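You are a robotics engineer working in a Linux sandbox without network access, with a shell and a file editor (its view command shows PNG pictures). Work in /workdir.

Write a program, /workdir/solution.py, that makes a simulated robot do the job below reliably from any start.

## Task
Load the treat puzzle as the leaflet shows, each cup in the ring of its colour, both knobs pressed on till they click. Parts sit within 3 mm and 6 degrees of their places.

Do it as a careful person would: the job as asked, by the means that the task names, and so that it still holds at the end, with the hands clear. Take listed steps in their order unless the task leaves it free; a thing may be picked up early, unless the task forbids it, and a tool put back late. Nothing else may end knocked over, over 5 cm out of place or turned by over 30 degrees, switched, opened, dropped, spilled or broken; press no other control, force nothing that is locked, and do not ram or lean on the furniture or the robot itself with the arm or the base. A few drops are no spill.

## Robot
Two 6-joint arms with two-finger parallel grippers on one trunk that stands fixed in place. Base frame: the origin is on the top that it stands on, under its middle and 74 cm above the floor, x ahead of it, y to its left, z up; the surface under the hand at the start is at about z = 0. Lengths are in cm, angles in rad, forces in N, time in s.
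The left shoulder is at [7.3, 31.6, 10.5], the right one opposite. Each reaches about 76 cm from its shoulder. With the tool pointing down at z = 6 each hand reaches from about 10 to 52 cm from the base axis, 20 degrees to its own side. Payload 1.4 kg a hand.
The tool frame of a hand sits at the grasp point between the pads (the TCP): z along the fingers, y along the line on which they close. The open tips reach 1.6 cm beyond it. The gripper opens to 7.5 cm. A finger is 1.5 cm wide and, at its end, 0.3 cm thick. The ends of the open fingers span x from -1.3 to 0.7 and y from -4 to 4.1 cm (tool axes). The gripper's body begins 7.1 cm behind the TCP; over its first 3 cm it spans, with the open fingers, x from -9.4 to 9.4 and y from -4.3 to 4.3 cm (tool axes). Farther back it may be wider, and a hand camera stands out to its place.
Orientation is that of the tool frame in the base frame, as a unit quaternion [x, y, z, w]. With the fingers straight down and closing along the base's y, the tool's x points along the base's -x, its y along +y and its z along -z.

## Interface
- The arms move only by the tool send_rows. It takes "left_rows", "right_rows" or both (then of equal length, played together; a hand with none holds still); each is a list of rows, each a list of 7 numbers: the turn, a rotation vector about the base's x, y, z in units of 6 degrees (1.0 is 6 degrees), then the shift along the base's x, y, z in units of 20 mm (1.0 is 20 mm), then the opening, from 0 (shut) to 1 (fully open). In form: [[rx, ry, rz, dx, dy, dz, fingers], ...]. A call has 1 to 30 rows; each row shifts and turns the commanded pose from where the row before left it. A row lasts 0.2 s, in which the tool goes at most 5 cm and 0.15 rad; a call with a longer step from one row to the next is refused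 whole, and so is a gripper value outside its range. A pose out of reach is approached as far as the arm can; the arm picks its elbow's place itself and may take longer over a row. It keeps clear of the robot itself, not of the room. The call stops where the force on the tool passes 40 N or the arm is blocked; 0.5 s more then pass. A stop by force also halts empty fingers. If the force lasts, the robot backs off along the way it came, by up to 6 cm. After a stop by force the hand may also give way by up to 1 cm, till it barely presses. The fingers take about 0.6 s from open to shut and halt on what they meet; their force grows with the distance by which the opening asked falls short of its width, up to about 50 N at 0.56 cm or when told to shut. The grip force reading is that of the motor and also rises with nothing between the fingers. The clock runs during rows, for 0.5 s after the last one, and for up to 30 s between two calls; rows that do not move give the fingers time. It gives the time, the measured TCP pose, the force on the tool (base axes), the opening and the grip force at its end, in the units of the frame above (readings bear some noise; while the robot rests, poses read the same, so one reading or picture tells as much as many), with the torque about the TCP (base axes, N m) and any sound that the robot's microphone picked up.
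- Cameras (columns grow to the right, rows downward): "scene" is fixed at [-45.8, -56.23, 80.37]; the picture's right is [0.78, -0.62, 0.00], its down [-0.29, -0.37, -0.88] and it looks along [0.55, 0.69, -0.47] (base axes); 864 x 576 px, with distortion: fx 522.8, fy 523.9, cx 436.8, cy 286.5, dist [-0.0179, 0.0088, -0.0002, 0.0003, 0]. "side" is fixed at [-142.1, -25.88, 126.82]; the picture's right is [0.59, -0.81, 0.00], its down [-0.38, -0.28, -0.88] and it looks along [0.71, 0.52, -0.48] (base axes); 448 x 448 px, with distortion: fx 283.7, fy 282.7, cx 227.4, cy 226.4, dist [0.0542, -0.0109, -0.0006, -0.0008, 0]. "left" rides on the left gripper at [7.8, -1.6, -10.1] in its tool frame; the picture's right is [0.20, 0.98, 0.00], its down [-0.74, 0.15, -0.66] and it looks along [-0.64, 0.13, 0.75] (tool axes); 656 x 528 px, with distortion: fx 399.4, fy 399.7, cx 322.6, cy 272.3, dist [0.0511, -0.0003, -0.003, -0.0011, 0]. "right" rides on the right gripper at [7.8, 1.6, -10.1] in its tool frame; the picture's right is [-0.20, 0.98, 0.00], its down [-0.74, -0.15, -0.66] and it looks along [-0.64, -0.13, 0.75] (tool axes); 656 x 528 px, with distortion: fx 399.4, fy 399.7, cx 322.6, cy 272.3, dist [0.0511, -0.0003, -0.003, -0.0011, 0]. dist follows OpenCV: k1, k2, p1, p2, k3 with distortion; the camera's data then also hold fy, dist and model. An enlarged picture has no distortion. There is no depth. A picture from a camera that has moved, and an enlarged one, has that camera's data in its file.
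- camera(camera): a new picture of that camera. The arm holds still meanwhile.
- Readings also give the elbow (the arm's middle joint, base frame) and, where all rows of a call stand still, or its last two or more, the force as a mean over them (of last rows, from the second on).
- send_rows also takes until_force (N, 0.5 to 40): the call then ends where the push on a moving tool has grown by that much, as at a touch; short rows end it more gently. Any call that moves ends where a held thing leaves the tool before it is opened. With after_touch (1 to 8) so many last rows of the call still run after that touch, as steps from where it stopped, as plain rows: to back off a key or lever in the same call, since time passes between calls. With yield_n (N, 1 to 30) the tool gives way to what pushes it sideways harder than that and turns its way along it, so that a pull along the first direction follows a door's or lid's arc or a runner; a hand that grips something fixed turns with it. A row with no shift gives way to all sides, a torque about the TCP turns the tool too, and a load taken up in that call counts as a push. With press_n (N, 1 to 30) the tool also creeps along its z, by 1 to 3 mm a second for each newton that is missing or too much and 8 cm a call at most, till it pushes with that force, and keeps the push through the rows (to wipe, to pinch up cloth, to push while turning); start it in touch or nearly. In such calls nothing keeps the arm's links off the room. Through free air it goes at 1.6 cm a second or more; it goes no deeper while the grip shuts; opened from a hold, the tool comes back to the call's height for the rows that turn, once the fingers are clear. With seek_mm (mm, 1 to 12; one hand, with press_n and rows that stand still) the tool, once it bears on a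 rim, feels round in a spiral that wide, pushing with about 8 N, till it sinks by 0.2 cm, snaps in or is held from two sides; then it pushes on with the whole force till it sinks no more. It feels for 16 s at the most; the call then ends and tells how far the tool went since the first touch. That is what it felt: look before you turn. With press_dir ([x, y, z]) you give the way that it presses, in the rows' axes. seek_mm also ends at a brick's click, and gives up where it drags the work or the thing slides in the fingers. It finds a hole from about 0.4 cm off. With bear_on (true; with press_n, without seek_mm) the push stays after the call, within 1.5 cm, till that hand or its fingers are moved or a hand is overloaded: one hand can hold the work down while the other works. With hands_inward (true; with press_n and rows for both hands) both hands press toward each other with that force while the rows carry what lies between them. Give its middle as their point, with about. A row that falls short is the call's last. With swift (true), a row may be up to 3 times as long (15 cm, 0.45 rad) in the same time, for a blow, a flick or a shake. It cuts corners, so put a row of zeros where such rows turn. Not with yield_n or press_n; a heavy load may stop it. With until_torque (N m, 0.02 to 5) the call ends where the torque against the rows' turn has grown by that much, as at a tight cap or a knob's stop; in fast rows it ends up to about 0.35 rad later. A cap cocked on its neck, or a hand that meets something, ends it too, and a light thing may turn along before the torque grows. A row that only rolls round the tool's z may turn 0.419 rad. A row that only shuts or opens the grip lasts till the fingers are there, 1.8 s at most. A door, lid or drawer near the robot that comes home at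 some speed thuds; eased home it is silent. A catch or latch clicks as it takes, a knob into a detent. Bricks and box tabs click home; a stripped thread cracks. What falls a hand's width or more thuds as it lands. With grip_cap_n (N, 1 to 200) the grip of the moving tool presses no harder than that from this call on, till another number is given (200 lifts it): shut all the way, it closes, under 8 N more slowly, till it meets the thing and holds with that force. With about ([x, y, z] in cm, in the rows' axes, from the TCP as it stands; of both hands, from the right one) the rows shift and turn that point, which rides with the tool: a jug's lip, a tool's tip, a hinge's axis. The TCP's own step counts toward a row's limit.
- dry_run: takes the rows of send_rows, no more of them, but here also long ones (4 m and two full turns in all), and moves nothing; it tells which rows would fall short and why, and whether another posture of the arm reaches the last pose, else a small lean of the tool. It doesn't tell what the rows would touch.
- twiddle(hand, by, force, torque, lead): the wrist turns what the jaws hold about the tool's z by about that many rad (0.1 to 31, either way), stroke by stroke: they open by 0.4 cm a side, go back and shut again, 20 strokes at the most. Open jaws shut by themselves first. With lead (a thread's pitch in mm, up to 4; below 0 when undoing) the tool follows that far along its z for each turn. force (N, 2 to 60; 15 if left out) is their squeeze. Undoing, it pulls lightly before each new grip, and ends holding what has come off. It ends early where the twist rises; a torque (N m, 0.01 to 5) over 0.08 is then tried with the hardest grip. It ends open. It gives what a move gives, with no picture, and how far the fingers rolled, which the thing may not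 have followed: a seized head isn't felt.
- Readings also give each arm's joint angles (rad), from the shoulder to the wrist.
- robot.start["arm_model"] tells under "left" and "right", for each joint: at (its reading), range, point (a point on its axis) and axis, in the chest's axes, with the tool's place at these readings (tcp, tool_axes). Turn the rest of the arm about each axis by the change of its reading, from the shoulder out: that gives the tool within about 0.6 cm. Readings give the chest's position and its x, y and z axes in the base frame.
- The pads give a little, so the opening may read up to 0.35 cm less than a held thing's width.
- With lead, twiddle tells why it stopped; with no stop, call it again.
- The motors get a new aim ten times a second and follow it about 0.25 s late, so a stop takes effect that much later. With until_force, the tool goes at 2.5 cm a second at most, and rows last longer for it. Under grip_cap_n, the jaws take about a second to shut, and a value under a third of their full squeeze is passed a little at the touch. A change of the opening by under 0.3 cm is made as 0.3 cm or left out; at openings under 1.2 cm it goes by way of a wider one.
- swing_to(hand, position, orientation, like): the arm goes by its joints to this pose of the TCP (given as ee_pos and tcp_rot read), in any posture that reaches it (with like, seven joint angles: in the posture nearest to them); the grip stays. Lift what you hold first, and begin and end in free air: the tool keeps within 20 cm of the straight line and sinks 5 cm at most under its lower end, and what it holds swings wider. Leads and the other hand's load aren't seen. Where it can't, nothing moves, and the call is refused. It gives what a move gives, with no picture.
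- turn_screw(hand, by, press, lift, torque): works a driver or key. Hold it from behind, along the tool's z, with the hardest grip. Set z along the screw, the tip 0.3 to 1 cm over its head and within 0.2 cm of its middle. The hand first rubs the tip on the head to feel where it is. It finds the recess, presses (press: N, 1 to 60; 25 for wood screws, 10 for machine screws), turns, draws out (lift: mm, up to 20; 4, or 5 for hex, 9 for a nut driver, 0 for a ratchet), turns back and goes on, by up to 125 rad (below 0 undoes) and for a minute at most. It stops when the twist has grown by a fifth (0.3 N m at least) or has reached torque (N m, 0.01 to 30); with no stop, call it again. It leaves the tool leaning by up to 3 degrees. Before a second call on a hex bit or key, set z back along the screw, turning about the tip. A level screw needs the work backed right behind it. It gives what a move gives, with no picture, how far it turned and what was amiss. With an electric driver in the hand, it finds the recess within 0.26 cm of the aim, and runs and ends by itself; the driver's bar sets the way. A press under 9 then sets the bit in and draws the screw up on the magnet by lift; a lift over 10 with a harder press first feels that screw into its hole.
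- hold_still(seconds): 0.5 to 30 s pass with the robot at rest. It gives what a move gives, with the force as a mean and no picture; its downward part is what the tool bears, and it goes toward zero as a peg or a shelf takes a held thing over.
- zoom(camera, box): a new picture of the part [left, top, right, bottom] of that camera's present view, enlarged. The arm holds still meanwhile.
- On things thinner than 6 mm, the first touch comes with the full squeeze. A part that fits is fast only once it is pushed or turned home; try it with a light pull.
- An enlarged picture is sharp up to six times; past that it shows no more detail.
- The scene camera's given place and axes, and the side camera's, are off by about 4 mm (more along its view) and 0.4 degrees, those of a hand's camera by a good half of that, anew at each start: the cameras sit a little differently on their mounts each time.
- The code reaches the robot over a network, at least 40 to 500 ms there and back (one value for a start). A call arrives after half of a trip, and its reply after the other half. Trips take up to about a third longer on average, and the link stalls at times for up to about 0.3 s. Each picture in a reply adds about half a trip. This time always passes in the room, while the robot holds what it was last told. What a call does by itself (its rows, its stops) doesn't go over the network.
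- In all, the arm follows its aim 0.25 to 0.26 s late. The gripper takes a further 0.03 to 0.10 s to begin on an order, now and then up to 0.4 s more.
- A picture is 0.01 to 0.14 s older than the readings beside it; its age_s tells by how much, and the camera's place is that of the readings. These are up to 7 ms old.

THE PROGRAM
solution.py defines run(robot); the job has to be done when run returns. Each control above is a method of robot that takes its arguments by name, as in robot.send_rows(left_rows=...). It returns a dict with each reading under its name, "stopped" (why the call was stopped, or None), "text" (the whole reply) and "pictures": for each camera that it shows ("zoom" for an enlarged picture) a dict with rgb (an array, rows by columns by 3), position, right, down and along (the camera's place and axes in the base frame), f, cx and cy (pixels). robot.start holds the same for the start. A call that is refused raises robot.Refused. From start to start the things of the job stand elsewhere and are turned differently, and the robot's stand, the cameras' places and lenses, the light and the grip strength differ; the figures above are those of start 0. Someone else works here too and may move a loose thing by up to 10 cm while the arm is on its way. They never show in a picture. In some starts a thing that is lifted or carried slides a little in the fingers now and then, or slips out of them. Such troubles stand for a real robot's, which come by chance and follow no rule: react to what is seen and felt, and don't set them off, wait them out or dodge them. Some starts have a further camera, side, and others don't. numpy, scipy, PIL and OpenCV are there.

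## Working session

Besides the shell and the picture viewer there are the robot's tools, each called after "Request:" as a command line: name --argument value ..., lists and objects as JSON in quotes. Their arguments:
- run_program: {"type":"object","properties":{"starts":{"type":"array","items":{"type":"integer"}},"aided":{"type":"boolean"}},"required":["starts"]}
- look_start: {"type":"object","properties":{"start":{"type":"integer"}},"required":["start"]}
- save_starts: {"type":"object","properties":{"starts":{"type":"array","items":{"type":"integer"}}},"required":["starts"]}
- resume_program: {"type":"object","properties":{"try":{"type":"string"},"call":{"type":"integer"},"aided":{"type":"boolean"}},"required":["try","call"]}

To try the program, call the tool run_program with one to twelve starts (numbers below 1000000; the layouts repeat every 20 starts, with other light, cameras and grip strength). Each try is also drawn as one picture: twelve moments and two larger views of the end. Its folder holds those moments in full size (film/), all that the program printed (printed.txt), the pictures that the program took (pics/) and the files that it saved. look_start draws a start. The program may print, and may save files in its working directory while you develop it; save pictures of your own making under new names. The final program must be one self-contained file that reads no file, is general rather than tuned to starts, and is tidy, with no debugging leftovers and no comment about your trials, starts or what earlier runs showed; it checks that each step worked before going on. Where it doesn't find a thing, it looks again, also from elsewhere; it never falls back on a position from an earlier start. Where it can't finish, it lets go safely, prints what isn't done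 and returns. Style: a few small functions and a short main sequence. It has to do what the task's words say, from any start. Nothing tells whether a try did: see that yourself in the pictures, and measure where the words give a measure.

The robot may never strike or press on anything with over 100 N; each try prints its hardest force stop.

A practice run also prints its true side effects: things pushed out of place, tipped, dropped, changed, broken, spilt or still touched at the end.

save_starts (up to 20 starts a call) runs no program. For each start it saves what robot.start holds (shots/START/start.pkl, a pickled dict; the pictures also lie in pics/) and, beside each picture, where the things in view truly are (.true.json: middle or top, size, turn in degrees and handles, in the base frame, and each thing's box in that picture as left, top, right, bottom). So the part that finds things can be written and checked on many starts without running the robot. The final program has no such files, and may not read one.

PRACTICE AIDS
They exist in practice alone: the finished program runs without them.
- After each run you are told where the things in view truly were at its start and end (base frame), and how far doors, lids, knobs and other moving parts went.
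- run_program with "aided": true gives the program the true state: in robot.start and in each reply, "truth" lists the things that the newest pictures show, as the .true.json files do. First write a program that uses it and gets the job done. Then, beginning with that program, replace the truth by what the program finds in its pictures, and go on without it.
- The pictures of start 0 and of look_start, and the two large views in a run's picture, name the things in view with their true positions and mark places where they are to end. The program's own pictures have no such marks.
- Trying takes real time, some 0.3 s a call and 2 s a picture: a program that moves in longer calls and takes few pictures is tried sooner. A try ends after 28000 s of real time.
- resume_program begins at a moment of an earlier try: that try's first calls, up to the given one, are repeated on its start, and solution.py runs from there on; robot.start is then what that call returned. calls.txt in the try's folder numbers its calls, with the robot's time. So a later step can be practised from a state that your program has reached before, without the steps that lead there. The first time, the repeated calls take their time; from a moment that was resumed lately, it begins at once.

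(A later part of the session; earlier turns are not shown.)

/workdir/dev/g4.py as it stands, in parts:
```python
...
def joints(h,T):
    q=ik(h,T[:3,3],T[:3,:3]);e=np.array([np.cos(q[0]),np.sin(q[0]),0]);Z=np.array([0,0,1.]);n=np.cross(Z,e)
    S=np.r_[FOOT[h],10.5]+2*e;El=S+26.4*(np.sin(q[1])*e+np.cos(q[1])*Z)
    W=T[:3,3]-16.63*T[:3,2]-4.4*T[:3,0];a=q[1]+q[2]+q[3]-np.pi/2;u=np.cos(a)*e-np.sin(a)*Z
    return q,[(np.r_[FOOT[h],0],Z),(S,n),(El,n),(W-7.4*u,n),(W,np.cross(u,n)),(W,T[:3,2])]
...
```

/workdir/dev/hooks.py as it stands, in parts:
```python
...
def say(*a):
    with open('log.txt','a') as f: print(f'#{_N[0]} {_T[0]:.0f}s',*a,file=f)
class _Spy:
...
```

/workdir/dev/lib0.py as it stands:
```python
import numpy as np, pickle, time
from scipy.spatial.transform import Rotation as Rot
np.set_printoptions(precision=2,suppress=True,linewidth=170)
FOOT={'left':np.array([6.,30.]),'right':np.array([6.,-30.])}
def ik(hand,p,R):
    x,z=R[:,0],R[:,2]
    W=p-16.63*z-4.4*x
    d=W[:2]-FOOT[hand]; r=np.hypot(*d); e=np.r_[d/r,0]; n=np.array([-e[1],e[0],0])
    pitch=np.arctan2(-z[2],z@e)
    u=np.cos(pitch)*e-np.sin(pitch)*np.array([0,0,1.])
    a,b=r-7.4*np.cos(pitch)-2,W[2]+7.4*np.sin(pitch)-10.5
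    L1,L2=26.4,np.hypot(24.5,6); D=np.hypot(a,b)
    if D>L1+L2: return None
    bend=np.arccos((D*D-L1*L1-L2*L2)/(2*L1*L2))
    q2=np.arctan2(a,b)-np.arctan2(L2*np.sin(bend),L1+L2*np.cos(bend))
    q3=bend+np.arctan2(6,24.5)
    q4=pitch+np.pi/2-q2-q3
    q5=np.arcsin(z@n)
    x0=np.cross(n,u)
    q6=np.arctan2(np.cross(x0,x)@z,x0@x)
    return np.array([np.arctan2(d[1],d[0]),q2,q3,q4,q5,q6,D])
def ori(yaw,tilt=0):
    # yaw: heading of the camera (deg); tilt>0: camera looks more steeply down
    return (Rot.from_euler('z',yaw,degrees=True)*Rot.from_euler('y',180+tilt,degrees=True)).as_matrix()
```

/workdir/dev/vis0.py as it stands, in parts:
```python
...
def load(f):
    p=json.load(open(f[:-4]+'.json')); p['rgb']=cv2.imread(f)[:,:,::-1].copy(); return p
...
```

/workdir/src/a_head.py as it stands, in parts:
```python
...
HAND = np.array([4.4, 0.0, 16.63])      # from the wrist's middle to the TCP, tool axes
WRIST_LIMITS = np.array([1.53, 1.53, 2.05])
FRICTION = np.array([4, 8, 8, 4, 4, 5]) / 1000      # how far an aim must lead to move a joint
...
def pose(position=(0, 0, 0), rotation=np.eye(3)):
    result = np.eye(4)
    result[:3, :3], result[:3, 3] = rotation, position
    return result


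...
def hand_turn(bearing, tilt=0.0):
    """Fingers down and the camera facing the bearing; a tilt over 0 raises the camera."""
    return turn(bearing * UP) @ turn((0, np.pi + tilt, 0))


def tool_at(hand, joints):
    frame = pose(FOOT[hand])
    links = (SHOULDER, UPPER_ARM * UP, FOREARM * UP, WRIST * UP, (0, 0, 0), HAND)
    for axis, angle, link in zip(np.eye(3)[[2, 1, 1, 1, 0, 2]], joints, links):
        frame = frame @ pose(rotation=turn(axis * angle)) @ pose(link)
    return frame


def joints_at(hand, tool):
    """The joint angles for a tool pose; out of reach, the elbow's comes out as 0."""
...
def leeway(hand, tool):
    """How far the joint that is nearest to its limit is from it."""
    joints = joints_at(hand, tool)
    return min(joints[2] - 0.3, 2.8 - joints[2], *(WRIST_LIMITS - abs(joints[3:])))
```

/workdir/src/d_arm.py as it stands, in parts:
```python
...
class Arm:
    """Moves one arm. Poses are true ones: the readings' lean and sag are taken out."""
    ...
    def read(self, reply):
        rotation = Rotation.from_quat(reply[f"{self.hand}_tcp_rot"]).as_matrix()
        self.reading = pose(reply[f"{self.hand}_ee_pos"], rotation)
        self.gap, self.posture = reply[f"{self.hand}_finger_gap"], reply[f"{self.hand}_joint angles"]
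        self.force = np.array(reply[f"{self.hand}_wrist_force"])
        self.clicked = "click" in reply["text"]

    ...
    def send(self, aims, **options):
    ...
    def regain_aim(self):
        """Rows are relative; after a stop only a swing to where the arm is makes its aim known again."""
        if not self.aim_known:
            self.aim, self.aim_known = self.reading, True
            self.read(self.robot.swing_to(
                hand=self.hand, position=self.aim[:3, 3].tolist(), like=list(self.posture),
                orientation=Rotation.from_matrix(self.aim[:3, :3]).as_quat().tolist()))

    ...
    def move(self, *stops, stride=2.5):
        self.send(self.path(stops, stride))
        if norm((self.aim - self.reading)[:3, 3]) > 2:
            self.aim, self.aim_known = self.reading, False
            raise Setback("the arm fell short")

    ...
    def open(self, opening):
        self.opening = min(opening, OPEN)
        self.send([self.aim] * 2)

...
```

```bash
cd /workdir && cat src/c_find.py src/d_arm.py && cat dev/build.sh dev/hooks.py dev/x1.py dev/S.py dev/ds.py dev/util.py
```

```text
def slack(lean, spin, shift, rise):
    return np.array([lean * DEG, lean * DEG, spin * DEG, shift, shift, rise])


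def outline_of(kind):
    return turned_outline(kind.colour, kind.profile) if kind.profile else bone_outline


def camera_mount(picture, tool):
    """The camera's pose on its hand, set right by where the open fingers show."""
    axes = Rotation.from_matrix(np.c_[picture["right"], picture["down"], picture["along"]]).as_matrix()
    given = inv(tool) @ pose(picture["position"], axes)
    fingers = View(picture, np.eye(4), given).match(fingers_outline, np.eye(4), slack(0.3, 0.3, 0.4, 0.4), 32)
    return inv(fingers.pose) @ given if fingers.share > 0.5 else given


# ---------------------------------------------------------------- an arm

class Setback(Exception):
    """A step did not work; it may be tried again."""


class Arm:
    """Moves one arm. Poses are true ones: the readings' lean and sag are taken out."""

    def __init__(self, robot, hand):
        self.robot, self.hand = robot, hand
        self.error, self.sightings = np.zeros(3), 0     # lean along and across the arm, and sag
        self.opening, self.sounds = OPEN, ""
        self.read(robot.start)
        self.aim, self.aim_known = self.reading, False
        self.mount = camera_mount(robot.start["pictures"][hand], self.reading)

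    def read(self, reply):
        rotation = Rotation.from_quat(reply[f"{self.hand}_tcp_rot"]).as_matrix()
        self.reading = pose(reply[f"{self.hand}_ee_pos"], rotation)
        self.gap, self.posture = reply[f"{self.hand}_finger_gap"], reply[f"{self.hand}_joint angles"]
        self.force = np.array(reply[f"{self.hand}_wrist_force"])
        self.clicked = "click" in reply["text"]

    def corrected(self, frame, sign=1):
        lean = turn(heading(frame[:3, 3] - FOOT[self.hand]) * UP) @ (*self.error[:2], 0)
        return pose(frame[:3, 3] + sign * self.error[2] * UP, turn(sign * lean) @ frame[:3, :3])

    @property
    def tool(self):
        return self.corrected(self.reading)

    def learn_level(self, base):
        """The base lies level on the table, so the way it seems to lie shows the readings' error."""
        place = self.tool[:3, 3]
        lean = turn(-heading(place - FOOT[self.hand]) * UP) @ swing(base[:3, 2], UP)
        self.sightings += 1
        self.error += np.r_[lean[:2], apply(inv(base), place)[2] - place[2]] / min(self.sightings, 4)

    def look(self):
        picture = self.robot.camera(camera=self.hand)["pictures"][self.hand]
        return View(picture, self.tool, self.mount, self.gap)

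    def rows(self, aims):
        rows = [[*turn_vector(b[:3, :3] @ a[:3, :3].T) / (6 * DEG), *(b - a)[:3, 3] / 2, self.opening / OPEN]
                for a, b in zip([self.aim, *aims], aims)]
        return {f"{self.hand}_rows": np.array(rows).tolist()}

    def send(self, aims, **options):
        for first in range(0, len(aims), 30):
            batch = aims[first:first + 30]
            reply = self.robot.send_rows(**self.rows(batch), **options)
            self.read(reply)
            self.aim = batch[-1]
            if reply["stopped"]:
                self.aim, self.aim_known = self.reading, False
                raise Setback(reply["stopped"])

    def regain_aim(self):
        """Rows are relative; after a stop only a swing to where the arm is makes its aim known again."""
        if not self.aim_known:
            self.aim, self.aim_known = self.reading, True
            self.read(self.robot.swing_to(
                hand=self.hand, position=self.aim[:3, 3].tolist(), like=list(self.posture),
                orientation=Rotation.from_matrix(self.aim[:3, :3]).as_quat().tolist()))

    def path(self, stops, stride):
        """Aims along straight lines, the hand turning the way that its wrist allows."""
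        aims = [self.aim]
        for stop in stops:
            a, b = aims[-1], self.corrected(stop, -1)
            change = joints_at(self.hand, b) - joints_at(self.hand, a)
            spin = change[0] - change[5]
            rest = turn_vector(a[:3, :3].T @ turn(-spin * UP) @ b[:3, :3])
            count = int(max(norm((b - a)[:3, 3]) / stride, (abs(spin) + norm(rest)) / 0.14)) + 1
            aims += [pose(a[:3, 3] + k * (b - a)[:3, 3], turn(k * spin * UP) @ a[:3, :3] @ turn(k * rest))
                     for k in np.arange(1, count + 1) / count]
        return aims[1:]

    def can_pass(self, *stops):
        aims = self.path(stops, 3.0)
        aims = aims[::-1][::len(aims) // 30 + 1][::-1]
        return "fall short" not in self.robot.dry_run(**self.rows(aims))["text"]

    def move(self, *stops, stride=2.5):
        self.send(self.path(stops, stride))
        if norm((self.aim - self.reading)[:3, 3]) > 2:
            self.aim, self.aim_known = self.reading, False
            raise Setback("the arm fell short")

    def settle(self, goal, within=0.04, tries=4):
        """Goes to a nearby pose exactly, each joint's aim leading by what its friction takes."""
        goal = self.corrected(goal, -1)
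        wanted = joints_at(self.hand, goal)
        for _ in range(tries):
            distance = norm((goal - self.reading)[:3, 3])
            twist = norm(turn_vector(goal[:3, :3] @ self.reading[:3, :3].T))
            if distance < within and twist < within / 7:
                return
            now, aim = joints_at(self.hand, self.reading), joints_at(self.hand, self.aim)
            way = np.sign(wanted - now)
            lead = way * np.clip(way * (aim - now), FRICTION, 3 * FRICTION)
            lead *= np.clip(abs(wanted - now) / 0.0006, 0, 1)
            count = int(max(distance / 0.4, twist / 0.04)) + 1
            self.send([tool_at(self.hand, now + lead + (wanted - now) * min(k / count, 1))
                       for k in range(1, count + 2)])

    def open(self, opening):
        self.opening = min(opening, OPEN)
        self.send([self.aim] * 2)

    def shut(self, squeeze):
        self.opening = 0.0
        self.send([self.aim] * 3, grip_cap_n=squeeze)


#!/bin/bash
# usage: build.sh [extra files...]  -> solution.py
cd /workdir; cat src/[a-y]_*.py "$@" > solution.py; python3 -m py_compile solution.py

# ================= dev hooks
import pickle as _pk, time as _time
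np.set_printoptions(precision=2,suppress=True,linewidth=200)
_L=[];_TR={};_T=[0];_N=[0]
def say(*a):
    with open('log.txt','a') as f: print(f'#{_N[0]} {_T[0]:.0f}s',*a,file=f)
class _Spy:
    def __init__(s,r): s._r=r; s.start=r.start; s.Refused=r.Refused; s._tr(r.start)
    def _tr(s,r):
        t=r.get('truth')
        if t: _TR['now']=[x for x in (t['things'] if isinstance(t,dict) else t) if 'yaw' in x]
    def __getattr__(s,n):
        f=getattr(s._r,n)
        def g(**k):
            _N[0]+=1
            try: r=f(**k)
            except s._r.Refused as e: say('REFUSED',n,e); raise
            _T[0]=r.get('t',_T[0]); s._tr(r)
            if n not in('camera','zoom','dry_run'):
                x=[l for l in r['text'].split('\n') if not l.startswith(('t:','left_','right_','chest','left joints','right joints'))]
                if x or r['stopped']: say('NOTE',n,r['stopped'],x)
            if n=='dry_run' and 'fall short' in r['text']: say('DRY',r['text'][:130])
            return r
        return g
def run(robot):
    robot=_Spy(robot);t=[t for t in _TR['now'] if t['name']=='puzzle base'][0]
    B0=pose([*t['centre'][:2],0],turn(UP*t['yaw']*DEG));rng=np.random.default_rng(0)
    for h,off,tilt in(('left',(0,0),0),('right',(-2,-3),-15)):
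        A=Arm(robot,h);A.regain_aim()
        p=B0[:3,3]+(*off,9);R=hand_turn(heading(p-FOOT[h])+.3,tilt*DEG)
        A.move(pose(p,R));v=A.look();m=v.match(base_outline,B0,slack(3,3,1,1),60);A.learn_level(m.pose)
        v=A.look();m=v.match(base_outline,B0,slack(3,3,1,1),45);B=m.pose;say(h,A.error,m.hits,m.share)
        for k in range(5):
            G=inv(B)@pose(p+rng.normal(size=3)*[1,1,.3]-UP*1.5,R)
            for it in range(4):
                if it==3: G=shifted(G,-.7*UP)
                goal=B@G;o=[]
                for j in range(4):
                    n=_N[0];A.settle(goal,tries=1)
                    if _N[0]>n:o.append(round(10*float(norm((A.tool-goal)[:3,3])),1))
                v=A.look();B=v.match(base_outline,B,slack(3,3,1,1),12).pose;T=inv(B)@A.tool
                say(h,k,it,o,'true mm',10*(T-G)[:3,3],turn_vector(T[:3,:3]@G[:3,:3].T)/DEG)
        A.move(pose(p,R),pose(FOOT[h]+(20,0,12),hand_turn(0)))
import glob as _g
exec(''.join(open(f).read() for f in sorted(_g.glob('/workdir/src/[a-y]_*.py'))))
from util import *
cal=pickle.load(open('/workdir/dev/cal.pkl','rb'))
def views(s):
    pics,tr=rundata(f'../runs/004_start{s}');st=pickle.load(open(f'../shots/{s}/start.pkl','rb'));M={};E={}
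    for h in('left','right'):
        T=pose(st[h+'_ee_pos'],Rotation.from_quat(st[h+'_tcp_rot']).as_matrix());p=st['pictures'][h];m=inv(T)@campose(p)
        M[h]=inv(View(p,np.eye(4),m).match(fingers_outline,np.eye(4),np.array([.3*DEG]*3+[.4]*3),32).pose)@m
        e=[]
        for T,t,n,r in cal[(s,h)]:
            A=turn(UP*heading(T[:3,3]-FOOT[h]));e.append(np.r_[A.T@turn_vector(t[:3,:3]@T[:3,:3].T),A.T@(t-T)[:3,3]])
        E[h]=np.mean(e,0)
    for p in pics:
        h=p['h'];T=p['T'];A=turn(UP*heading(T[:3,3]-FOOT[h]))
        p['v']=View(load(p['f']),pose(T[:3,3]+A@E[h][3:],turn(A@E[h][:3])@T[:3,:3]),M[h],p['gap'])
    return pics,tr
import S,cv2,json,glob,pickle,numpy as np
from S import *
from scipy.optimize import least_squares
from mont import mont
from vis0 import load,draw
from data import rundata,tpose
np.set_printoptions(precision=2,suppress=True,linewidth=170)
def campose(p): return pose(p['position'],Rotation.from_matrix(np.array([p['right'],p['down'],p['along']]).T).as_matrix())
def bgr(v): return np.ascontiguousarray((v.rgb[...,::-1]*255).clip(0,255).astype(np.uint8))
def overlay(v,items,im=None,sc=1):
    if im is None:
        im=bgr(v);cs,_=cv2.findContours(np.uint8(v.clear),cv2.RETR_LIST,1);cv2.drawContours(im,cs,-1,(255,128,0))
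        im=cv2.resize(im,None,fx=sc,fy=sc,interpolation=cv2.INTER_CUBIC)
    for o,T in items:
        P,px,n,off,found,inv_=v.observe(o,T,3);ok=found&inv_&(abs(off)<1.5)
        draw(im,px[~ok],(0,0,255),sc);draw(im,px[ok],(255,255,255) if o is not S.bone_outline else (0,160,0),sc)
    return im
def crop(im,c,w):
    return cv2.getRectSubPix(im,(2*w,2*w),(float(round(c[0]))+.5,float(round(c[1]))+.5))
def rectify(v,T,z,x0,x1,y0,y1,sc,grid=True):
    X,Y=np.meshgrid(np.arange(x0,x1,1/sc),np.arange(y0,y1,1/sc))
    im=v.sample(bgr(v),v.project(apply(T,np.dstack([X,Y,0*X+z]))))
    if grid:
      for x in range(int(np.ceil(x0)),int(x1)+1):
        cv2.putText(im,str(x),(int((x-x0)*sc),12),0,.4,(0,0,255))
        for y in range(int(np.ceil(y0)),int(y1)+1): cv2.drawMarker(im,(round((x-x0)*sc),round((y-y0)*sc)),(0,0,255),0,5)
    return im
```

```bash
cd /workdir && python3 - <<'E'
import re
s=open('src/a_head.py').read()
s=s.replace("WRIST_LIMITS = np.array([1.53, 1.53, 2.05])","WRIST_MIDDLES, WRIST_LIMITS = np.array([0.24, 0, 0]), np.array([1.53, 1.53, 2.05])")
s=s.replace("*(WRIST_LIMITS - abs(joints[3:])))","*(WRIST_LIMITS - abs(joints[3:] - WRIST_MIDDLES)))")
open('src/a_head.py','w').write(s)
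E
dev/build.sh dev/hooks.py dev/x1.py; cat dev/tab.py; cd dev; python3 tab.py | head -60
```

```text
import json,pickle,numpy as np
for s in range(20):
    T={}
    for c in ['scene','left','right','side']:
        for t in json.load(open(f'shots/{s}/pics/000_{c}.true.json'))['things']:
            T[(t['name'],tuple(t['centre']))]=t
    st=pickle.load(open(f'shots/{s}/start.pkl','rb'))
    o=f"{s} cam{st['pictures']['scene']['position'].round().astype(int).tolist()} "
    names=sorted(set(k[0] for k in T))
    for n in names:
        o+=' '+n.split()[0]+':'+' '.join(f"{t['centre'][0]:.0f},{t['centre'][1]:.0f}"+(f"@{t['yaw']:.0f}" if t['size'][0]>6 else '') for k,t in T.items() if k[0]==n)
    print(o)
    if s in(0,5,9): print(set((t['name'],tuple(t['size'])) for t in T.values()))Traceback (most recent call last):
  File "/workdir/dev/tab.py", line 5, in <module>
    for t in json.load(open(f'shots/{s}/pics/000_{c}.true.json'))['things']:
                       ~~~~^^^^^^^^^^^^^^^^^^^^^^^^^^^^^^^^^^^^^
FileNotFoundError: [Errno 2] No such file or directory: 'shots/0/pics/000_scene.true.json'
```

Request:
run_program --starts '[1,8,13]' --aided true

```text
start 1: the program ran to its end; ended at 224 s after 191 calls; force stops 0; side effects: none; picture: runs/007_start1/film.png
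truly, at the start (base frame, cm): puzzle base middle [23.8, 13.2, 2.9], turned 178.0 degrees; mint treat middle [39.1, 49.0, 1.6], turned 89.0 degrees; liver treat middle [30.0, 50.3, 1.6], turned 73.0 degrees; mint treat middle [35.3, 42.3, 1.6], turned -37.0 degrees; liver treat middle [43.5, 27.4, 0.8], turned 127.0 degrees; mint treat middle [28.0, 44.8, 1.6], turned -10.0 degrees; liver treat middle [29.4, 35.5, 1.6], turned -11.0 degrees; mint treat middle [23.3, 43.0, 1.6], turned -90.0 degrees; hiding cup middle [30.0, -9.0, 2.7], turned -90.0 degrees; hiding cup middle [30.2, -19.0, 2.7], turned -90.0 degrees; hiding cup middle [20.9, -13.1, 2.7], turned -25.0 degrees; hiding cup middle [10.3, -13.8, 1.9], turned 26.0 degrees; bone cover middle [38.3, -14.0, 2.1], turned -90.0 degrees; lock knob middle [20.6, 48.1, 2.1], turned 21.0 degrees; lock knob middle [21.1, 33.7, 2.1], turned -2.0 degrees; treat parts board middle [30.5, 43.0, 0.6], turned -90.0 degrees
truly, at the end (base frame, cm): puzzle base middle [23.8, 13.2, 2.9], turned 178.0 degrees; mint treat middle [39.1, 49.0, 1.6], turned 89.0 degrees; liver treat middle [30.0, 50.3, 1.6], turned 73.0 degrees; mint treat middle [35.3, 42.3, 1.6], turned -37.0 degrees; liver treat middle [43.5, 27.4, 0.8], turned 127.0 degrees; mint treat middle [28.0, 44.8, 1.6], turned -10.0 degrees; liver treat middle [29.4, 35.5, 1.6], turned -11.0 degrees; mint treat middle [23.3, 43.0, 1.6], turned -90.0 degrees; hiding cup middle [30.0, -9.0, 2.7], turned -90.0 degrees; hiding cup middle [30.2, -19.0, 2.7], turned -90.0 degrees; hiding cup middle [20.9, -13.1, 2.7], turned -25.0 degrees; hiding cup middle [10.3, -13.8, 1.9], turned 26.0 degrees; bone cover middle [38.3, -14.0, 2.1], turned -90.0 degrees; lock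 knob middle [20.6, 48.1, 2.1], turned 21.0 degrees; lock knob middle [21.1, 33.7, 2.1], turned -2.0 degrees; treat parts board middle [30.5, 43.0, 0.6], turned -90.0 degrees

start 8: the program ran to its end; ended at 192 s after 194 calls; force stops 0; side effects: none; picture: runs/007_start8/film.png
truly, at the start (base frame, cm): puzzle base middle [30.0, 6.8, 2.9], turned 1.0 degrees; mint treat middle [38.8, 40.6, 1.6], turned 0.0 degrees; liver treat middle [39.5, 28.9, 1.6], turned 37.0 degrees; mint treat middle [34.1, 25.0, 1.6], turned 175.0 degrees; liver treat middle [20.2, 36.1, 1.6], turned 15.0 degrees; mint treat middle [28.1, 36.5, 1.6], turned 92.0 degrees; liver treat middle [34.6, 33.4, 1.6], turned -50.0 degrees; mint treat middle [20.2, 31.1, 1.6], turned 1.0 degrees; hiding cup middle [31.1, -28.2, 2.7], turned -82.0 degrees; hiding cup middle [20.7, -15.9, 2.7], turned -128.0 degrees; hiding cup middle [22.6, -31.9, 2.7], turned 51.0 degrees; bone cover middle [38.4, -22.1, 2.1], turned -82.0 degrees; lock knob middle [29.4, 25.6, 2.1], turned -65.0 degrees; treat parts board middle [29.4, 33.4, 0.6], turned -90.0 degrees; cup parts board middle [30.7, -23.2, 0.6], turned -82.0 degrees; puzzle leaflet middle [59.9, 15.8, 13.3], turned -91.0 degrees
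truly, at the end (base frame, cm): puzzle base middle [30.0, 6.8, 2.9], turned 1.0 degrees; mint treat middle [38.8, 40.6, 1.6], turned 0.0 degrees; liver treat middle [39.5, 28.9, 1.6], turned 37.0 degrees; mint treat middle [34.1, 25.0, 1.6], turned 175.0 degrees; liver treat middle [20.2, 36.1, 1.6], turned 15.0 degrees; mint treat middle [28.1, 36.5, 1.6], turned 92.0 degrees; liver treat middle [34.6, 33.4, 1.6], turned -50.0 degrees; mint treat middle [20.2, 31.1, 1.6], turned 1.0 degrees; hiding cup middle [29.5, -18.3, 2.7], turned -82.0 degrees; hiding cup middle [31.1, -28.2, 2.7], turned -82.0 degrees; hiding cup middle [20.7, -15.9, 2.7], turned -128.0 degrees; hiding cup middle [22.6, -31.9, 2.7], turned 51.0 degrees; bone cover middle [38.4, -22.1, 2.1], turned -82.0 degrees; lock knob middle [29.4, 25.6, 2.1], turned -65.0 degrees; treat parts board middle [29.4, 33.4, 0.6], turned -90.0 degrees; cup parts board middle [30.7, -23.2, 0.6], turned -82.0 degrees

start 13: the program ran to its end; ended at 222 s after 188 calls; force stops 0; side effects: none; picture: runs/007_start13/film.png
truly, at the start (base frame, cm): puzzle base middle [26.7, 9.8, 2.9], turned -23.0 degrees; mint treat middle [37.5, 45.5, 1.6], turned -90.0 degrees; liver treat middle [38.8, 32.5, 1.6], turned 117.0 degrees; mint treat middle [36.2, 27.6, 1.6], turned -68.0 degrees; liver treat middle [32.5, 46.2, 1.6], turned -33.0 degrees; mint treat middle [30.9, 39.3, 1.6], turned -139.0 degrees; liver treat middle [30.7, 30.2, 1.6], turned -90.0 degrees; mint treat middle [20.7, 40.9, 1.6], turned -67.0 degrees; hiding cup middle [28.3, -11.7, 2.7], turned -86.0 degrees; hiding cup middle [31.1, -23.0, 2.7], turned -13.0 degrees; hiding cup middle [8.9, -10.9, 1.9],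 turned 11.0 degrees; hiding cup middle [23.9, -23.2, 2.7], turned 113.0 degrees; bone cover middle [39.0, -19.8, 2.1], turned -93.0 degrees; lock knob middle [40.1, 39.1, 2.1], turned 157.0 degrees; lock knob middle [24.8, 31.9, 2.1], turned 18.0 degrees; treat parts board middle [30.5, 38.0, 0.6], turned -90.0 degrees
truly, at the end (base frame, cm): puzzle base middle [26.7, 9.8, 2.9], turned -23.0 degrees; mint treat middle [37.5, 45.5, 1.6], turned -90.0 degrees; liver treat middle [38.8, 32.5, 1.6], turned 117.0 degrees; mint treat middle [36.2, 27.6, 1.6], turned -68.0 degrees; liver treat middle [32.5, 46.2, 1.6], turned -33.0 degrees; mint treat middle [30.9, 39.3, 1.6], turned -139.0 degrees; liver treat middle [30.7, 30.2, 1.6], turned -90.0 degrees; mint treat middle [20.7, 40.9, 1.6], turned -67.0 degrees; hiding cup middle [28.3, -11.7, 2.7], turned -86.0 degrees; hiding cup middle [31.1, -23.0, 2.7], turned -13.0 degrees; hiding cup middle [8.9, -10.9, 1.9], turned 11.0 degrees; hiding cup middle [23.9, -23.2, 2.7], turned 113.0 degrees; bone cover middle [39.0, -19.8, 2.1], turned -93.0 degrees; lock knob middle [40.1, 39.1, 2.1], turned 157.0 degrees; lock knob middle [24.8, 31.9, 2.1], turned 18.0 degrees; treat parts board middle [30.5, 38.0, 0.6], turned -90.0 degrees
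```

```bash
cd /workdir && cat runs/007_start1/log.txt; echo; cat runs/007_start8/log.txt; echo; head -24 runs/007_start13/log.txt
```

```text
#4 5s left [-0.04  0.04 -0.09] 266 0.7869822485207101
#9 12s left 0 0 [2.0, 1.6, 0.6, 0.6] true mm [ 0.37 -1.1  -0.99] [-0.17  0.03 -0.03]
#14 17s left 0 1 [1.4, 1.0, 2.8, 0.9] true mm [ 0.73 -0.7  -0.49] [-0.15 -0.18  0.04]
#19 22s left 0 2 [1.0, 0.7, 0.7, 1.3] true mm [-0.75 -1.08  0.35] [0.11 0.12 0.07]
#23 27s left 0 3 [1.3, 0.8, 0.3] true mm [-0.59 -1.23 -0.31] [-0.13 -0.15  0.1 ]
#28 32s left 1 0 [0.8, 0.6, 0.5, 0.9] true mm [ 0.78  0.38 -0.3 ] [ 0.09 -0.06 -0.25]
#33 38s left 1 1 [0.6, 1.0, 0.5, 0.4] true mm [ 0.4   0.48 -0.16] [ 0.02 -0.08 -0.05]
#36 41s left 1 2 [1.0, 0.3] true mm [ 0.2   0.27 -0.09] [ 0.   -0.08 -0.06]
#41 46s left 1 3 [3.1, 1.5, 0.4, 1.3] true mm [-0.63 -0.46  1.3 ] [-0.03  0.09  0.31]
#46 53s left 2 0 [1.6, 0.8, 2.0, 1.1] true mm [ 0.62 -0.23 -0.3 ] [-0.06 -0.28 -0.24]
#51 58s left 2 1 [1.2, 0.7, 2.0, 1.4] true mm [ 1.15 -0.33 -0.87] [-0.17 -0.21 -0.1 ]
#54 61s left 2 2 [0.9, 0.4] true mm [0.31 0.23 0.26] [-0.01  0.03 -0.08]
#59 67s left 2 3 [2.1, 1.2, 0.6, 0.2] true mm [0.85 0.35 0.12] [ 0.12 -0.14 -0.28]
#64 73s left 3 0 [1.5, 1.4, 1.0, 1.1] true mm [ 0.37 -1.49 -0.82] [-0.31 -0.17  0.19]
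#69 79s left 3 1 [0.7, 1.2, 0.6, 1.0] true mm [-0.56 -0.49 -0.93] [ 0.   -0.04  0.12]
#74 84s left 3 2 [1.3, 0.8, 0.8, 0.4] true mm [-0.15 -0.62 -0.19] [-0.08 -0.06  0.25]
#79 90s left 3 3 [1.2, 2.1, 0.5, 0.2] true mm [ 0.08 -0.05  0.07] [ 0.1  -0.12  0.27]
#84 96s left 4 0 [1.5, 1.0, 2.2, 1.6] true mm [-0.11  0.46  1.  ] [ 0.26  0.01 -0.16]
#89 101s left 4 1 [0.6, 0.8, 1.1, 0.6] true mm [-0.41 -0.44 -0.25] [ 0.07  0.05 -0.37]
#94 107s left 4 2 [0.6, 0.6, 0.5, 0.5] true mm [ 0.13 -0.19  0.35] [ 0.23  0.03 -0.16]
#99 112s left 4 3 [1.7, 1.3, 1.0, 2.7] true mm [-0.31 -0.13  2.62] [ 0.47  0.48 -0.  ]
#104 121s right [ 0.01  0.08 -0.73] 331 0.8073170731707318
#109 128s right 0 0 [5.3, 1.8, 2.1, 1.3] true mm [ 0.45 -0.48 -1.41] [-0.17  0.09  0.24]
#114 133s right 0 1 [3.2, 3.5, 1.5, 0.8] true mm [ 0.05 -0.74 -0.61] [-0.22  0.02 -0.06]
#119 139s right 0 2 [1.1, 2.3, 0.9, 1.1] true mm [-0.5  -0.14 -0.01] [-0.12 -0.   -0.01]
#124 144s right 0 3 [0.8, 1.8, 4.3, 1.4] true mm [-0.49 -0.41  0.79] [-0.17  0.12 -0.02]
#126 147s right 1 0 [0.2] true mm [ 0.83 -0.31  0.06] [-0.05  0.18  0.01]
#129 150s right 1 1 [0.9, 0.3] true mm [ 0.27 -0.11  0.04] [-0.04  0.2  -0.  ]
#130 150s right 1 2 [] true mm [ 0.26 -0.1   0.05] [-0.05  0.18 -0.01]
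#135 156s right 1 3 [1.0, 2.4, 1.0, 0.7] true mm [-1.55  0.65 -0.74] [ 0.08 -0.13 -0.36]
#140 163s right 2 0 [2.3, 1.7, 1.4, 1.6] true mm [ 1.64 -2.13  1.52] [-0.12  0.24  0.04]
#145 168s right 2 1 [1.6, 2.2, 0.7, 1.5] true mm [-0.52 -0.03 -0.47] [ 0.   -0.02 -0.16]
#148 171s right 2 2 [1.9, 0.2] true mm [-0.34  0.11  0.11] [ 0.03 -0.06 -0.09]
#153 177s right 2 3 [1.9, 3.7, 1.7, 1.1] true mm [ 0.15  0.22 -0.52] [-0.09 -0.19 -0.07]
#158 183s right 3 0 [3.2, 2.5, 5.3, 1.1] true mm [-1.38  0.81 -1.19] [ 0.23  0.14 -0.15]
#163 188s right 3 1 [2.8, 2.2, 1.7, 0.3] true mm [ 0.36 -0.37  0.68] [-0.    0.23  0.13]
#168 194s right 3 2 [1.0, 1.3, 1.2, 2.2] true mm [ 1.38  0.57 -1.89] [ 0.35 -0.12  0.2 ]
#173 200s right 3 3 [2.0, 1.6, 1.8, 1.1] true mm [ 0.67 -1.23  1.26] [-0.18  0.05  0.22]
#178 206s right 4 0 [4.3, 1.3, 1.0, 0.6] true mm [-0.47 -0.2   0.59] [0.01 0.07 0.03]
#183 212s right 4 1 [1.9, 1.5, 1.6, 0.9] true mm [ 1.62  0.37 -0.53] [ 0.29 -0.02  0.33]
#188 217s right 4 2 [1.0, 0.6, 0.5, 1.0] true mm [ 0.34 -0.26 -0.27] [-0.07  0.05  0.01]
#190 219s right 4 3 [0.3] true mm [ 0.24 -0.43  0.85] [-0.08  0.02  0.02]

#4 4s left [ 0.04 -0.05 -0.43] 306 0.8138297872340425
#6 6s left 0 0 [0.4] true mm [ 0.61  0.07 -0.95] [-0.12 -0.11 -0.15]
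#11 10s left 0 1 [1.2, 0.7, 0.7, 1.8] true mm [-0.67  0.45 -1.37] [0.08 0.38 0.02]
#15 14s left 0 2 [0.5, 0.7, 0.4] true mm [ 0.41 -0.11  0.17] [-0.11 -0.04 -0.13]
#20 19s left 0 3 [2.4, 0.4, 0.9, 1.0] true mm [-0.69  0.87 -0.21] [ 0.12  0.26 -0.22]
#25 24s left 1 0 [1.9, 1.0, 1.7, 2.0] true mm [-1.32  0.28 -1.26] [ 0.4   0.3  -0.08]
#29 27s left 1 1 [1.3, 1.4, 0.3] true mm [ 0.   -0.01  0.24] [-0.11  0.05 -0.22]
#30 27s left 1 2 [] true mm [-0.   -0.05  0.24] [-0.09  0.05 -0.21]
#35 32s left 1 3 [1.0, 1.7, 1.3, 0.6] true mm [-0.09  1.08  0.06] [-0.12  0.11  0.12]
#40 38s left 2 0 [1.3, 1.2, 1.1, 1.3] true mm [-0.51  2.11 -0.69] [ 0.22 -0.03  0.17]
#45 42s left 2 1 [1.7, 1.8, 1.4, 1.8] true mm [ 0.42  0.34 -0.26] [ 0.09  0.08 -0.29]
#50 47s left 2 2 [2.0, 1.2, 1.0, 2.2] true mm [ 0.63 -0.54  1.95] [-0.39 -0.31 -0.04]
#55 52s left 2 3 [1.8, 2.5, 1.3, 1.2] true mm [1.06 0.65 0.9 ] [-0.16 -0.26  0.06]
#60 58s left 3 0 [0.9, 1.4, 1.8, 0.8] true mm [-0.16 -3.23 -0.25] [-0.08  0.07 -0.2 ]
#65 62s left 3 1 [2.0, 1.8, 1.6, 0.9] true mm [-0.57  0.25 -0.3 ] [-0.05  0.12  0.15]
#70 67s left 3 2 [1.7, 1.7, 1.3, 0.8] true mm [-0.07 -0.37  0.68] [-0.1   0.12 -0.01]
#75 71s left 3 3 [1.4, 1.4, 1.2, 1.6] true mm [ 0.67 -0.18 -1.08] [-0.16  0.04  0.08]
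#80 76s left 4 0 [0.8, 0.5, 0.6, 1.0] true mm [-1.13 -0.62 -0.06] [0.2  0.06 0.07]
#85 81s left 4 1 [1.4, 1.4, 1.7, 0.3] true mm [1.05 0.41 0.45] [0.07 0.   0.42]
#90 86s left 4 2 [0.6, 1.2, 1.4, 1.8] true mm [ 0.43 -0.88  1.07] [-0.13  0.06  0.3 ]
#95 91s left 4 3 [1.0, 1.4, 1.2, 1.3] true mm [-1.08  0.54  0.41] [ 0.21  0.22 -0.2 ]
#100 98s right [-0.04  0.07 -0.73] 314 0.8328912466843501
#105 104s right 0 0 [2.2, 1.2, 1.7, 1.5] true mm [-2.47  0.11 -2.51] [-0.26  0.09  0.29]
#110 108s right 0 1 [1.8, 1.7, 1.9, 0.6] true mm [ 0.58 -0.54  0.06] [-0.07  0.02 -0.12]
#115 113s right 0 2 [1.5, 1.5, 1.6, 1.1] true mm [ 0.12 -1.19  0.99] [ 0.03 -0.09  0.11]
#120 118s right 0 3 [1.4, 0.7, 0.9, 1.5] true mm [-0.03 -1.45 -0.76] [-0.21  0.19 -0.12]
#125 124s right 1 0 [1.2, 0.4, 3.4, 2.4] true mm [ 0.46 -1.51 -3.42] [-0.37  0.22 -0.26]
#128 126s right 1 1 [1.3, 0.2] true mm [ 0.24 -0.08 -0.17] [-0.04 -0.03 -0.08]
#129 126s right 1 2 [] true mm [ 0.24 -0.08 -0.17] [-0.04 -0.03 -0.08]
#134 131s right 1 3 [1.7, 1.0, 0.5, 0.9] true mm [ 0.23 -0.33  0.77] [-0.   -0.09 -0.09]
#139 137s right 2 0 [1.9, 2.9, 1.8, 0.5] true mm [-2.41  0.83 -0.54] [-0.07  0.11  0.27]
#144 141s right 2 1 [1.2, 2.2, 0.9, 1.3] true mm [0.25 0.88 1.65] [ 0.14 -0.09 -0.  ]
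#149 146s right 2 2 [2.2, 1.0, 0.6, 2.3] true mm [-0.75 -0.59 -2.65] [-0.02  0.12  0.17]
#154 151s right 2 3 [1.5, 1.3, 1.2, 0.3] true mm [-0.12 -0.15  0.35] [-0.02 -0.   -0.18]
#159 156s right 3 0 [1.3, 1.3, 2.6, 1.4] true mm [ 0.92 -1.58 -1.37] [-0.19  0.03 -0.1 ]
#164 160s right 3 1 [0.9, 1.2, 2.1, 2.4] true mm [ 0.1  -1.76 -1.14] [-0.17  0.25 -0.08]
#169 165s right 3 2 [1.8, 1.5, 0.7, 2.7] true mm [-0.14 -1.97 -2.47] [-0.16  0.26  0.01]
#174 170s right 3 3 [1.7, 1.4, 1.0, 1.5] true mm [ 0.7  -1.58  0.46] [-0.14  0.09 -0.13]
#179 175s right 4 0 [2.4, 2.8, 1.3, 0.9] true mm [ 0.48 -1.01  0.12] [-0.18  0.1  -0.18]
#183 179s right 4 1 [1.4, 1.5, 0.2] true mm [ 0.83 -0.29 -0.55] [-0.01 -0.02 -0.06]
#188 183s right 4 2 [1.1, 1.4, 0.9, 2.3] true mm [-1.56 -0.74 -1.28] [-0.25  0.16  0.06]
#193 188s right 4 3 [1.9, 2.3, 1.4, 0.6] true mm [-0.31  0.5   0.76] [0.14 0.01 0.22]

#4 4s left [ 0.01  0.01 -0.25] 270 0.7736389684813754
#9 11s left 0 0 [1.4, 1.3, 4.9, 1.2] true mm [-1.    0.82 -0.06] [ 0.19 -0.02 -0.04]
#14 16s left 0 1 [2.1, 0.9, 0.7, 1.2] true mm [-0.19 -0.18 -0.17] [-0.15  0.09 -0.22]
#15 16s left 0 2 [] true mm [-0.18 -0.13 -0.18] [-0.19  0.09 -0.23]
#20 22s left 0 3 [1.4, 1.6, 1.8, 1.2] true mm [ 0.8  -0.1   0.53] [-0.04 -0.21 -0.01]
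#25 28s left 1 0 [1.4, 1.1, 1.4, 1.7] true mm [-1.    0.48 -0.83] [0.2  0.28 0.03]
#30 34s left 1 1 [1.3, 1.0, 1.6, 1.4] true mm [-1.04  0.18 -1.28] [0.04 0.25 0.01]
#33 37s left 1 2 [1.3, 0.2] true mm [ 0.03  0.15 -0.32] [-0.   -0.15 -0.13]
#38 43s left 1 3 [0.8, 0.6, 1.8, 0.3] true mm [-0.07 -0.01 -0.33] [0.08 0.06 0.05]
#43 49s left 2 0 [0.7, 1.6, 1.3, 2.0] true mm [-2.02 -0.35 -1.01] [ 0.06  0.22 -0.23]
#47 53s left 2 1 [2.3, 1.5, 0.3] true mm [-0.09  0.    0.12] [ 0.13 -0.05  0.27]
#48 53s left 2 2 [] true mm [-0.09 -0.05  0.14] [ 0.15 -0.04  0.28]
#51 57s left 2 3 [1.5, 0.4] true mm [-0.02  0.54 -0.07] [-0.07 -0.1  -0.03]
#56 64s left 3 0 [1.5, 1.6, 1.3, 1.4] true mm [1.5  1.07 1.04] [ 0.04 -0.07  0.38]
#61 70s left 3 1 [0.4, 0.6, 0.7, 0.9] true mm [ 0.15 -0.09 -0.51] [ 0.06  0.   -0.06]
#66 75s left 3 2 [0.2, 0.6, 0.9, 0.6] true mm [-0.6  -0.06  0.28] [-0.12 -0.14 -0.11]
#70 80s left 3 3 [1.0, 0.5, 0.2] true mm [ 0.08  0.07 -0.14] [ 0.03 -0.09 -0.04]
#75 86s left 4 0 [0.9, 0.9, 1.3, 0.5] true mm [0.28 1.15 0.18] [ 0.22 -0.09  0.23]
#77 87s left 4 1 [0.3] true mm [0.35 0.58 0.18] [ 0.02 -0.07  0.17]
#82 93s left 4 2 [0.8, 2.1, 1.1, 1.2] true mm [-1.07 -0.26 -0.54] [-0.1   0.17 -0.15]
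#87 98s left 4 3 [1.2, 2.5, 0.4, 0.9] true mm [ 0.19 -0.37 -0.23] [0.   0.   0.09]
#92 107s right [ 0.03  0.02 -0.47] 340 0.8415841584158416
#97 114s right 0 0 [2.3, 1.1, 1.0, 1.0] true mm [-0.6  -1.12  0.22] [-0.05  0.1   0.11]
#102 119s right 0 1 [1.0, 1.0, 0.7, 1.3] true mm [-0.03 -0.36  0.13] [-0.05 -0.06 -0.11]
```

```bash
cd /workdir && cat dev/j1.py; ls runs | tail -20; ls runs/006_start*/ | head -30; cat runs/007_start1/calls.txt | sed -n 5,9p | cut -c1-600
```

```text
from util import *
from lib0 import ik
for d in ['003_start1','004_start0','004_start2','004_start13','004_start16']:
  LOG=pickle.load(open(f'../runs/{d}/log.pkl','rb'))
  for h in('left','right'):
    Q=[]
    for l in LOG:
        if l[0]=='rows' and l[1]==h:
            qc=ik(h,l[4],l[5]);qm=ik(h,np.array(l[3][h+'_ee_pos']),Rotation.from_quat(l[3][h+'_tcp_rot']).as_matrix())
            if qc is not None: Q.append((qc[:6],qm[:6],np.array(l[3][h+'_joint angles'])[[0,1,3,4,5,6]]))
    Q=np.array(Q);e=(Q[:,0]-Q[:,1])[1:]*1000;dq=np.diff(Q[:,0],axis=0)
    print(d,h,[(int(np.median((e*np.sign(dq))[abs(dq[:,i])>.03,i])) if (abs(dq[:,i])>.03).any() else None,int(np.percentile(abs(e[:,i]),90))) for i in range(6)])
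    if d[2]=='3' and h=='left':
        for k in range(10,35): print(((Q[k,0]-Q[10,0])*1000).round().astype(int),((Q[k,1]-Q[10,0])*1000).round(1))
002_start1
003_start1
004_start0
004_start13
004_start16
004_start2
005_start10
006_start15
006_start7
007_start1
007_start13
007_start8
runs/006_start15/:
calls.txt
film
film.png
log.txt
pics
printed.txt
solution.py
z.pkl

runs/006_start7/:
calls.txt
film
film.png
log.txt
pics
printed.txt
solution.py
z.pkl
5 7.9 s send_rows
6 9.1 s send_rows
7 10.3 s send_rows
8 11.5 s send_rows
9 11.9 s camera
```

```bash
cd /workdir && python3 dev/tab.py | cut -c1-420; python3 -c "
import pickle
s=pickle.load(open('shots/0/start.pkl','rb'))
print({k:v for k,v in s.items() if k not in('pictures','arm_model','text')})"
```

```text
0 cam[-46, -56, 80]  bone:38,-17@-90 hiding:30,-12 29,-18 9,-7 13,-20 liver:24,51 27,35 37,34 lock:42,49 22,35 mint:37,51 20,42 31,52 26,43 puzzle:31,14@-168 treat:31,43@-95
{('lock knob', (2.8, 2.8, 2.5)), ('bone cover', (21.8, 6.8, 2.6)), ('liver treat', (2.6, 2.6, 1.5)), ('hiding cup', (4.7, 4.7, 3.8)), ('mint treat', (2.6, 2.6, 1.5)), ('treat parts board', (25.0, 25.0, 1.2)), ('puzzle base', (24.4, 20.0, 5.7))}
1 cam[-45, -54, 87]  bone:38,-14@-90 hiding:30,-9 30,-19 21,-13 10,-14 liver:30,50 44,27 29,36 lock:21,48 21,34 mint:39,49 35,42 28,45 23,43 puzzle:24,13@178 treat:30,43@-90
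2 cam[-81, -33, 116]  bone:37,-23@-98 cup:30,-22@-98 hiding:31,-13 29,-25 14,-12 21,-24 liver:36,32 27,33 31,30 lock:20,44 29,37 mint:38,39 24,27 43,21 23,38 puzzle:21,9@-100
3 cam[-54, -87, 91]  bone:39,-16@-92 hiding:30,-11 30,-21 23,-11 12,-16 liver:41,35 33,49 32,37 lock:31,44 23,40 mint:36,41 44,29 41,41 25,45 puzzle:30,14@-90 treat:30,43@-90
4 cam[-78, -81, 75]  bone:40,-15@-85 hiding:30,-6 33,-24 10,-13 24,-15 liver:40,45 28,49 36,35 lock:21,52 22,38 mint:39,51 33,43 28,41 23,43 puzzle:34,14@84 treat:31,44@-86
5 cam[-42, -88, 103]  bone:38,-14@-90 cup:30,-14@-90 hiding:26,-10 29,-18 14,-6 6,-8 liver:33,42 29,50 38,26 lock:33,33 17,35 mint:38,44 36,37 26,44 puzzle:28,13@12 treat:28,42@-90
{('lock knob', (2.8, 2.8, 2.5)), ('bone cover', (21.8, 6.8, 2.6)), ('liver treat', (2.6, 2.6, 1.5)), ('cup parts board', (25.0, 25.0, 1.2)), ('hiding cup', (4.7, 4.7, 3.8)), ('mint treat', (2.6, 2.6, 1.5)), ('treat parts board', (25.0, 25.0, 1.2)), ('puzzle base', (24.4, 20.0, 5.7))}
6 cam[-70, -44, 85]  bone:38,-4@-90 hiding:27,5 30,-9 10,0 8,-9 liver:23,44 28,44 41,48 lock:20,60 22,49 mint:35,44 33,50 28,51 20,55 puzzle:34,26@-91 treat:30,53@-90
7 cam[117, -22, 153]  bone:40,-14@-93 hiding:28,-9 31,-18 12,-17 14,-6 liver:37,40 31,49 23,44 lock:24,49 26,32 mint:36,49 33,32 27,39 37,44 puzzle:29,16@9 treat:32,42@-86
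8 cam[-88, -83, 72]  bone:38,-22@-82 cup:31,-23@-82 hiding:31,-28 21,-16 23,-32 liver:40,29 20,36 35,33 lock:29,26 mint:39,41 34,25 28,36 20,31 puzzle:30,7@1 puzzle:60,16@-91 treat:29,33@-90
9 cam[10, -97, 105]  bone:39,-18@-88 hiding:29,-11 32,-26 4,-11 22,-14 liver:40,36 21,30 21,44 lock:26,26 20,25 mint:38,43 32,39 34,32 20,38 puzzle:22,10@-178 treat:31,36@-89
{('lock knob', (2.8, 2.8, 2.5)), ('bone cover', (21.8, 6.8, 2.6)), ('liver treat', (2.6, 2.6, 1.5)), ('hiding cup', (4.7, 4.7, 3.8)), ('mint treat', (2.6, 2.6, 1.5)), ('treat parts board', (25.0, 25.0, 1.2)), ('puzzle base', (24.4, 20.0, 5.7))}
10 cam[-58, -96, 66]  bone:39,-22@-91 cup:31,-22@-91 hiding:26,-14 31,-27 12,-16 23,-24 liver:35,45 28,30 32,33 lock:26,44 27,35 mint:40,48 21,36 32,39 37,36 puzzle:30,10@18
11 cam[-58, -87, 91]  bone:39,-15@-83 hiding:27,-14 32,-21 11,-15 24,-22 liver:46,20 22,36 27,34 lock:26,48 37,51 mint:41,44 40,36 34,42 23,43 puzzle:22,14@89 treat:30,43@-90
12 cam[-32, -105, 74]  bone:40,-24@-90 cup:32,-24@-90 hiding:31,-19 31,-26 23,-15 liver:31,26 41,33 17,19 lock:24,38 26,29 mint:39,42 26,23 26,43 37,26 puzzle:31,4@-94 treat:30,33@-90
13 cam[-86, -24, 118]  bone:39,-20@-93 hiding:28,-12 31,-23 9,-11 24,-23 liver:39,32 32,46 31,30 lock:40,39 25,32 mint:38,46 36,28 31,39 21,41 puzzle:27,10@-23 treat:30,38@-90
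14 cam[-153, -13, 133]  bone:39,-3@-87 hiding:20,11 32,-6 9,1 7,-10 liver:40,53 20,62 36,57 lock:25,62 26,44 mint:40,63 42,36 33,47 21,52 puzzle:24,28@-178 treat:31,54@-86
15 cam[-75, -88, 65]  bone:33,-19@-90 hiding:24,-10 24,-28 2,-14 18,-20 liver:32,36 17,29 39,24 lock:18,40 22,30 mint:36,48 33,30 24,45 18,35 puzzle:20,10@11 treat:26,38@-90
16 cam[-195, -194, 114]  bone:38,-29@-80 cup:30,-31@-80 hiding:29,-26 30,-39 21,-24 23,-37 liver:41,24 31,21 lock:23,35 22,20 mint:37,36 37,20 30,25 puzzle:30,-1@166 puzzle:60,-7@-89 treat:31,28@-86
17 cam[-31, -87, 117]  bone:38,-14@-90 hiding:30,-9 24,-24 22,-11 14,-16 liver:42,46 37,47 33,37 lock:42,35 24,35 mint:32,32 23,42 30,46 38,40 puzzle:29,16@5 treat:31,42@-84
18 cam[-75, -24, 139]  bone:38,-24@-90 cup:30,-24@-90 hiding:27,-16 25,-33 14,-23 14,-15 liver:35,30 36,38 24,18 lock:34,22 mint:41,35 40,26 23,32 29,23 puzzle:33,4@-92 treat:30,33@-90
19 cam[-46, -123, 126]  bone:39,-15@-95 hiding:29,-12 30,-19 8,-15 22,-19 liver:41,46 30,50 28,35 lock:22,49 20,35 mint:36,51 36,39 27,28 23,43 puzzle:33,13@-89 treat:30,43@-90
{'stopped': None, 't': 0.0, 'left_ee_pos': [19.56, 52.49, 11.61], 'left_tcp_rot': [0.0, 1.0, 0.002, -0.004], 'left_wrist_force': [0.0, -0.4, 0.3], 'left_ft_torque': [-0.01, 0.01, -0.02], 'left_finger_gap': 7.5, 'left_grasp_force': 0.1, 'left_joint angles': [-0.892, 0.063, 0.0, 1.798, 1.283, 1.581, -0.89], 'left_elbow': [8.32, 32.9, 36.89], 'right_ee_pos': [39.63, -29.5, 12.53], 'right_tcp_rot': [0.0, 1.0, 0.004, -0.007], 'right_wrist_force': [0.1, 0.0, -0.9], 'right_ft_torque': [0.0, -0.01, 0.01], 'right_finger_gap': 7.5, 'right_grasp_force': 0.1, 'right_joint angles': [0.009, 0.44, 0.0, 1.286, 1.429, 1.562, 0.01], 'right_elbow': [19.18, -29.9, 34.41], 'chest position': [0.0, -0.01, 10.49], 'chest axes': [[1.0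, 0.0, 0.0], [0.0, 1.0, 0.0], [0.0, 0.0, 1.0]]}
```

```bash
cd /workdir && cat > dev/x2.py <<'E'
def run(robot):
    robot=_Spy(robot);D={}
    for h,p in(('left',(30,30,10)),):
        A=Arm(robot,h);A.regain_aim()
        A.move(pose(p,hand_turn(.3)));q0=joints_at(h,A.aim);L=[]
        seq=[0,0]+list(range(2,26,2))+[24,24]+list(range(22,-26,-2))+[-24,-24]+list(range(-20,28,4))+[-30,30,-30,-10,0,10,20,30]
        for k in seq:
            A.send([tool_at(h,q0+k/1000*np.array([1,1,-1,1,1,1]))]*2)
            L.append((k,(joints_at(h,A.reading)-q0)*1000,(np.array(A.posture)[[0,1,3,4,5,6]]-q0)*1000))
            say(k,L[-1][1].round(1),(L[-1][2]-L[0][2]).round())
E
dev/build.sh dev/hooks.py dev/x2.py
```

```text
(no output)
```

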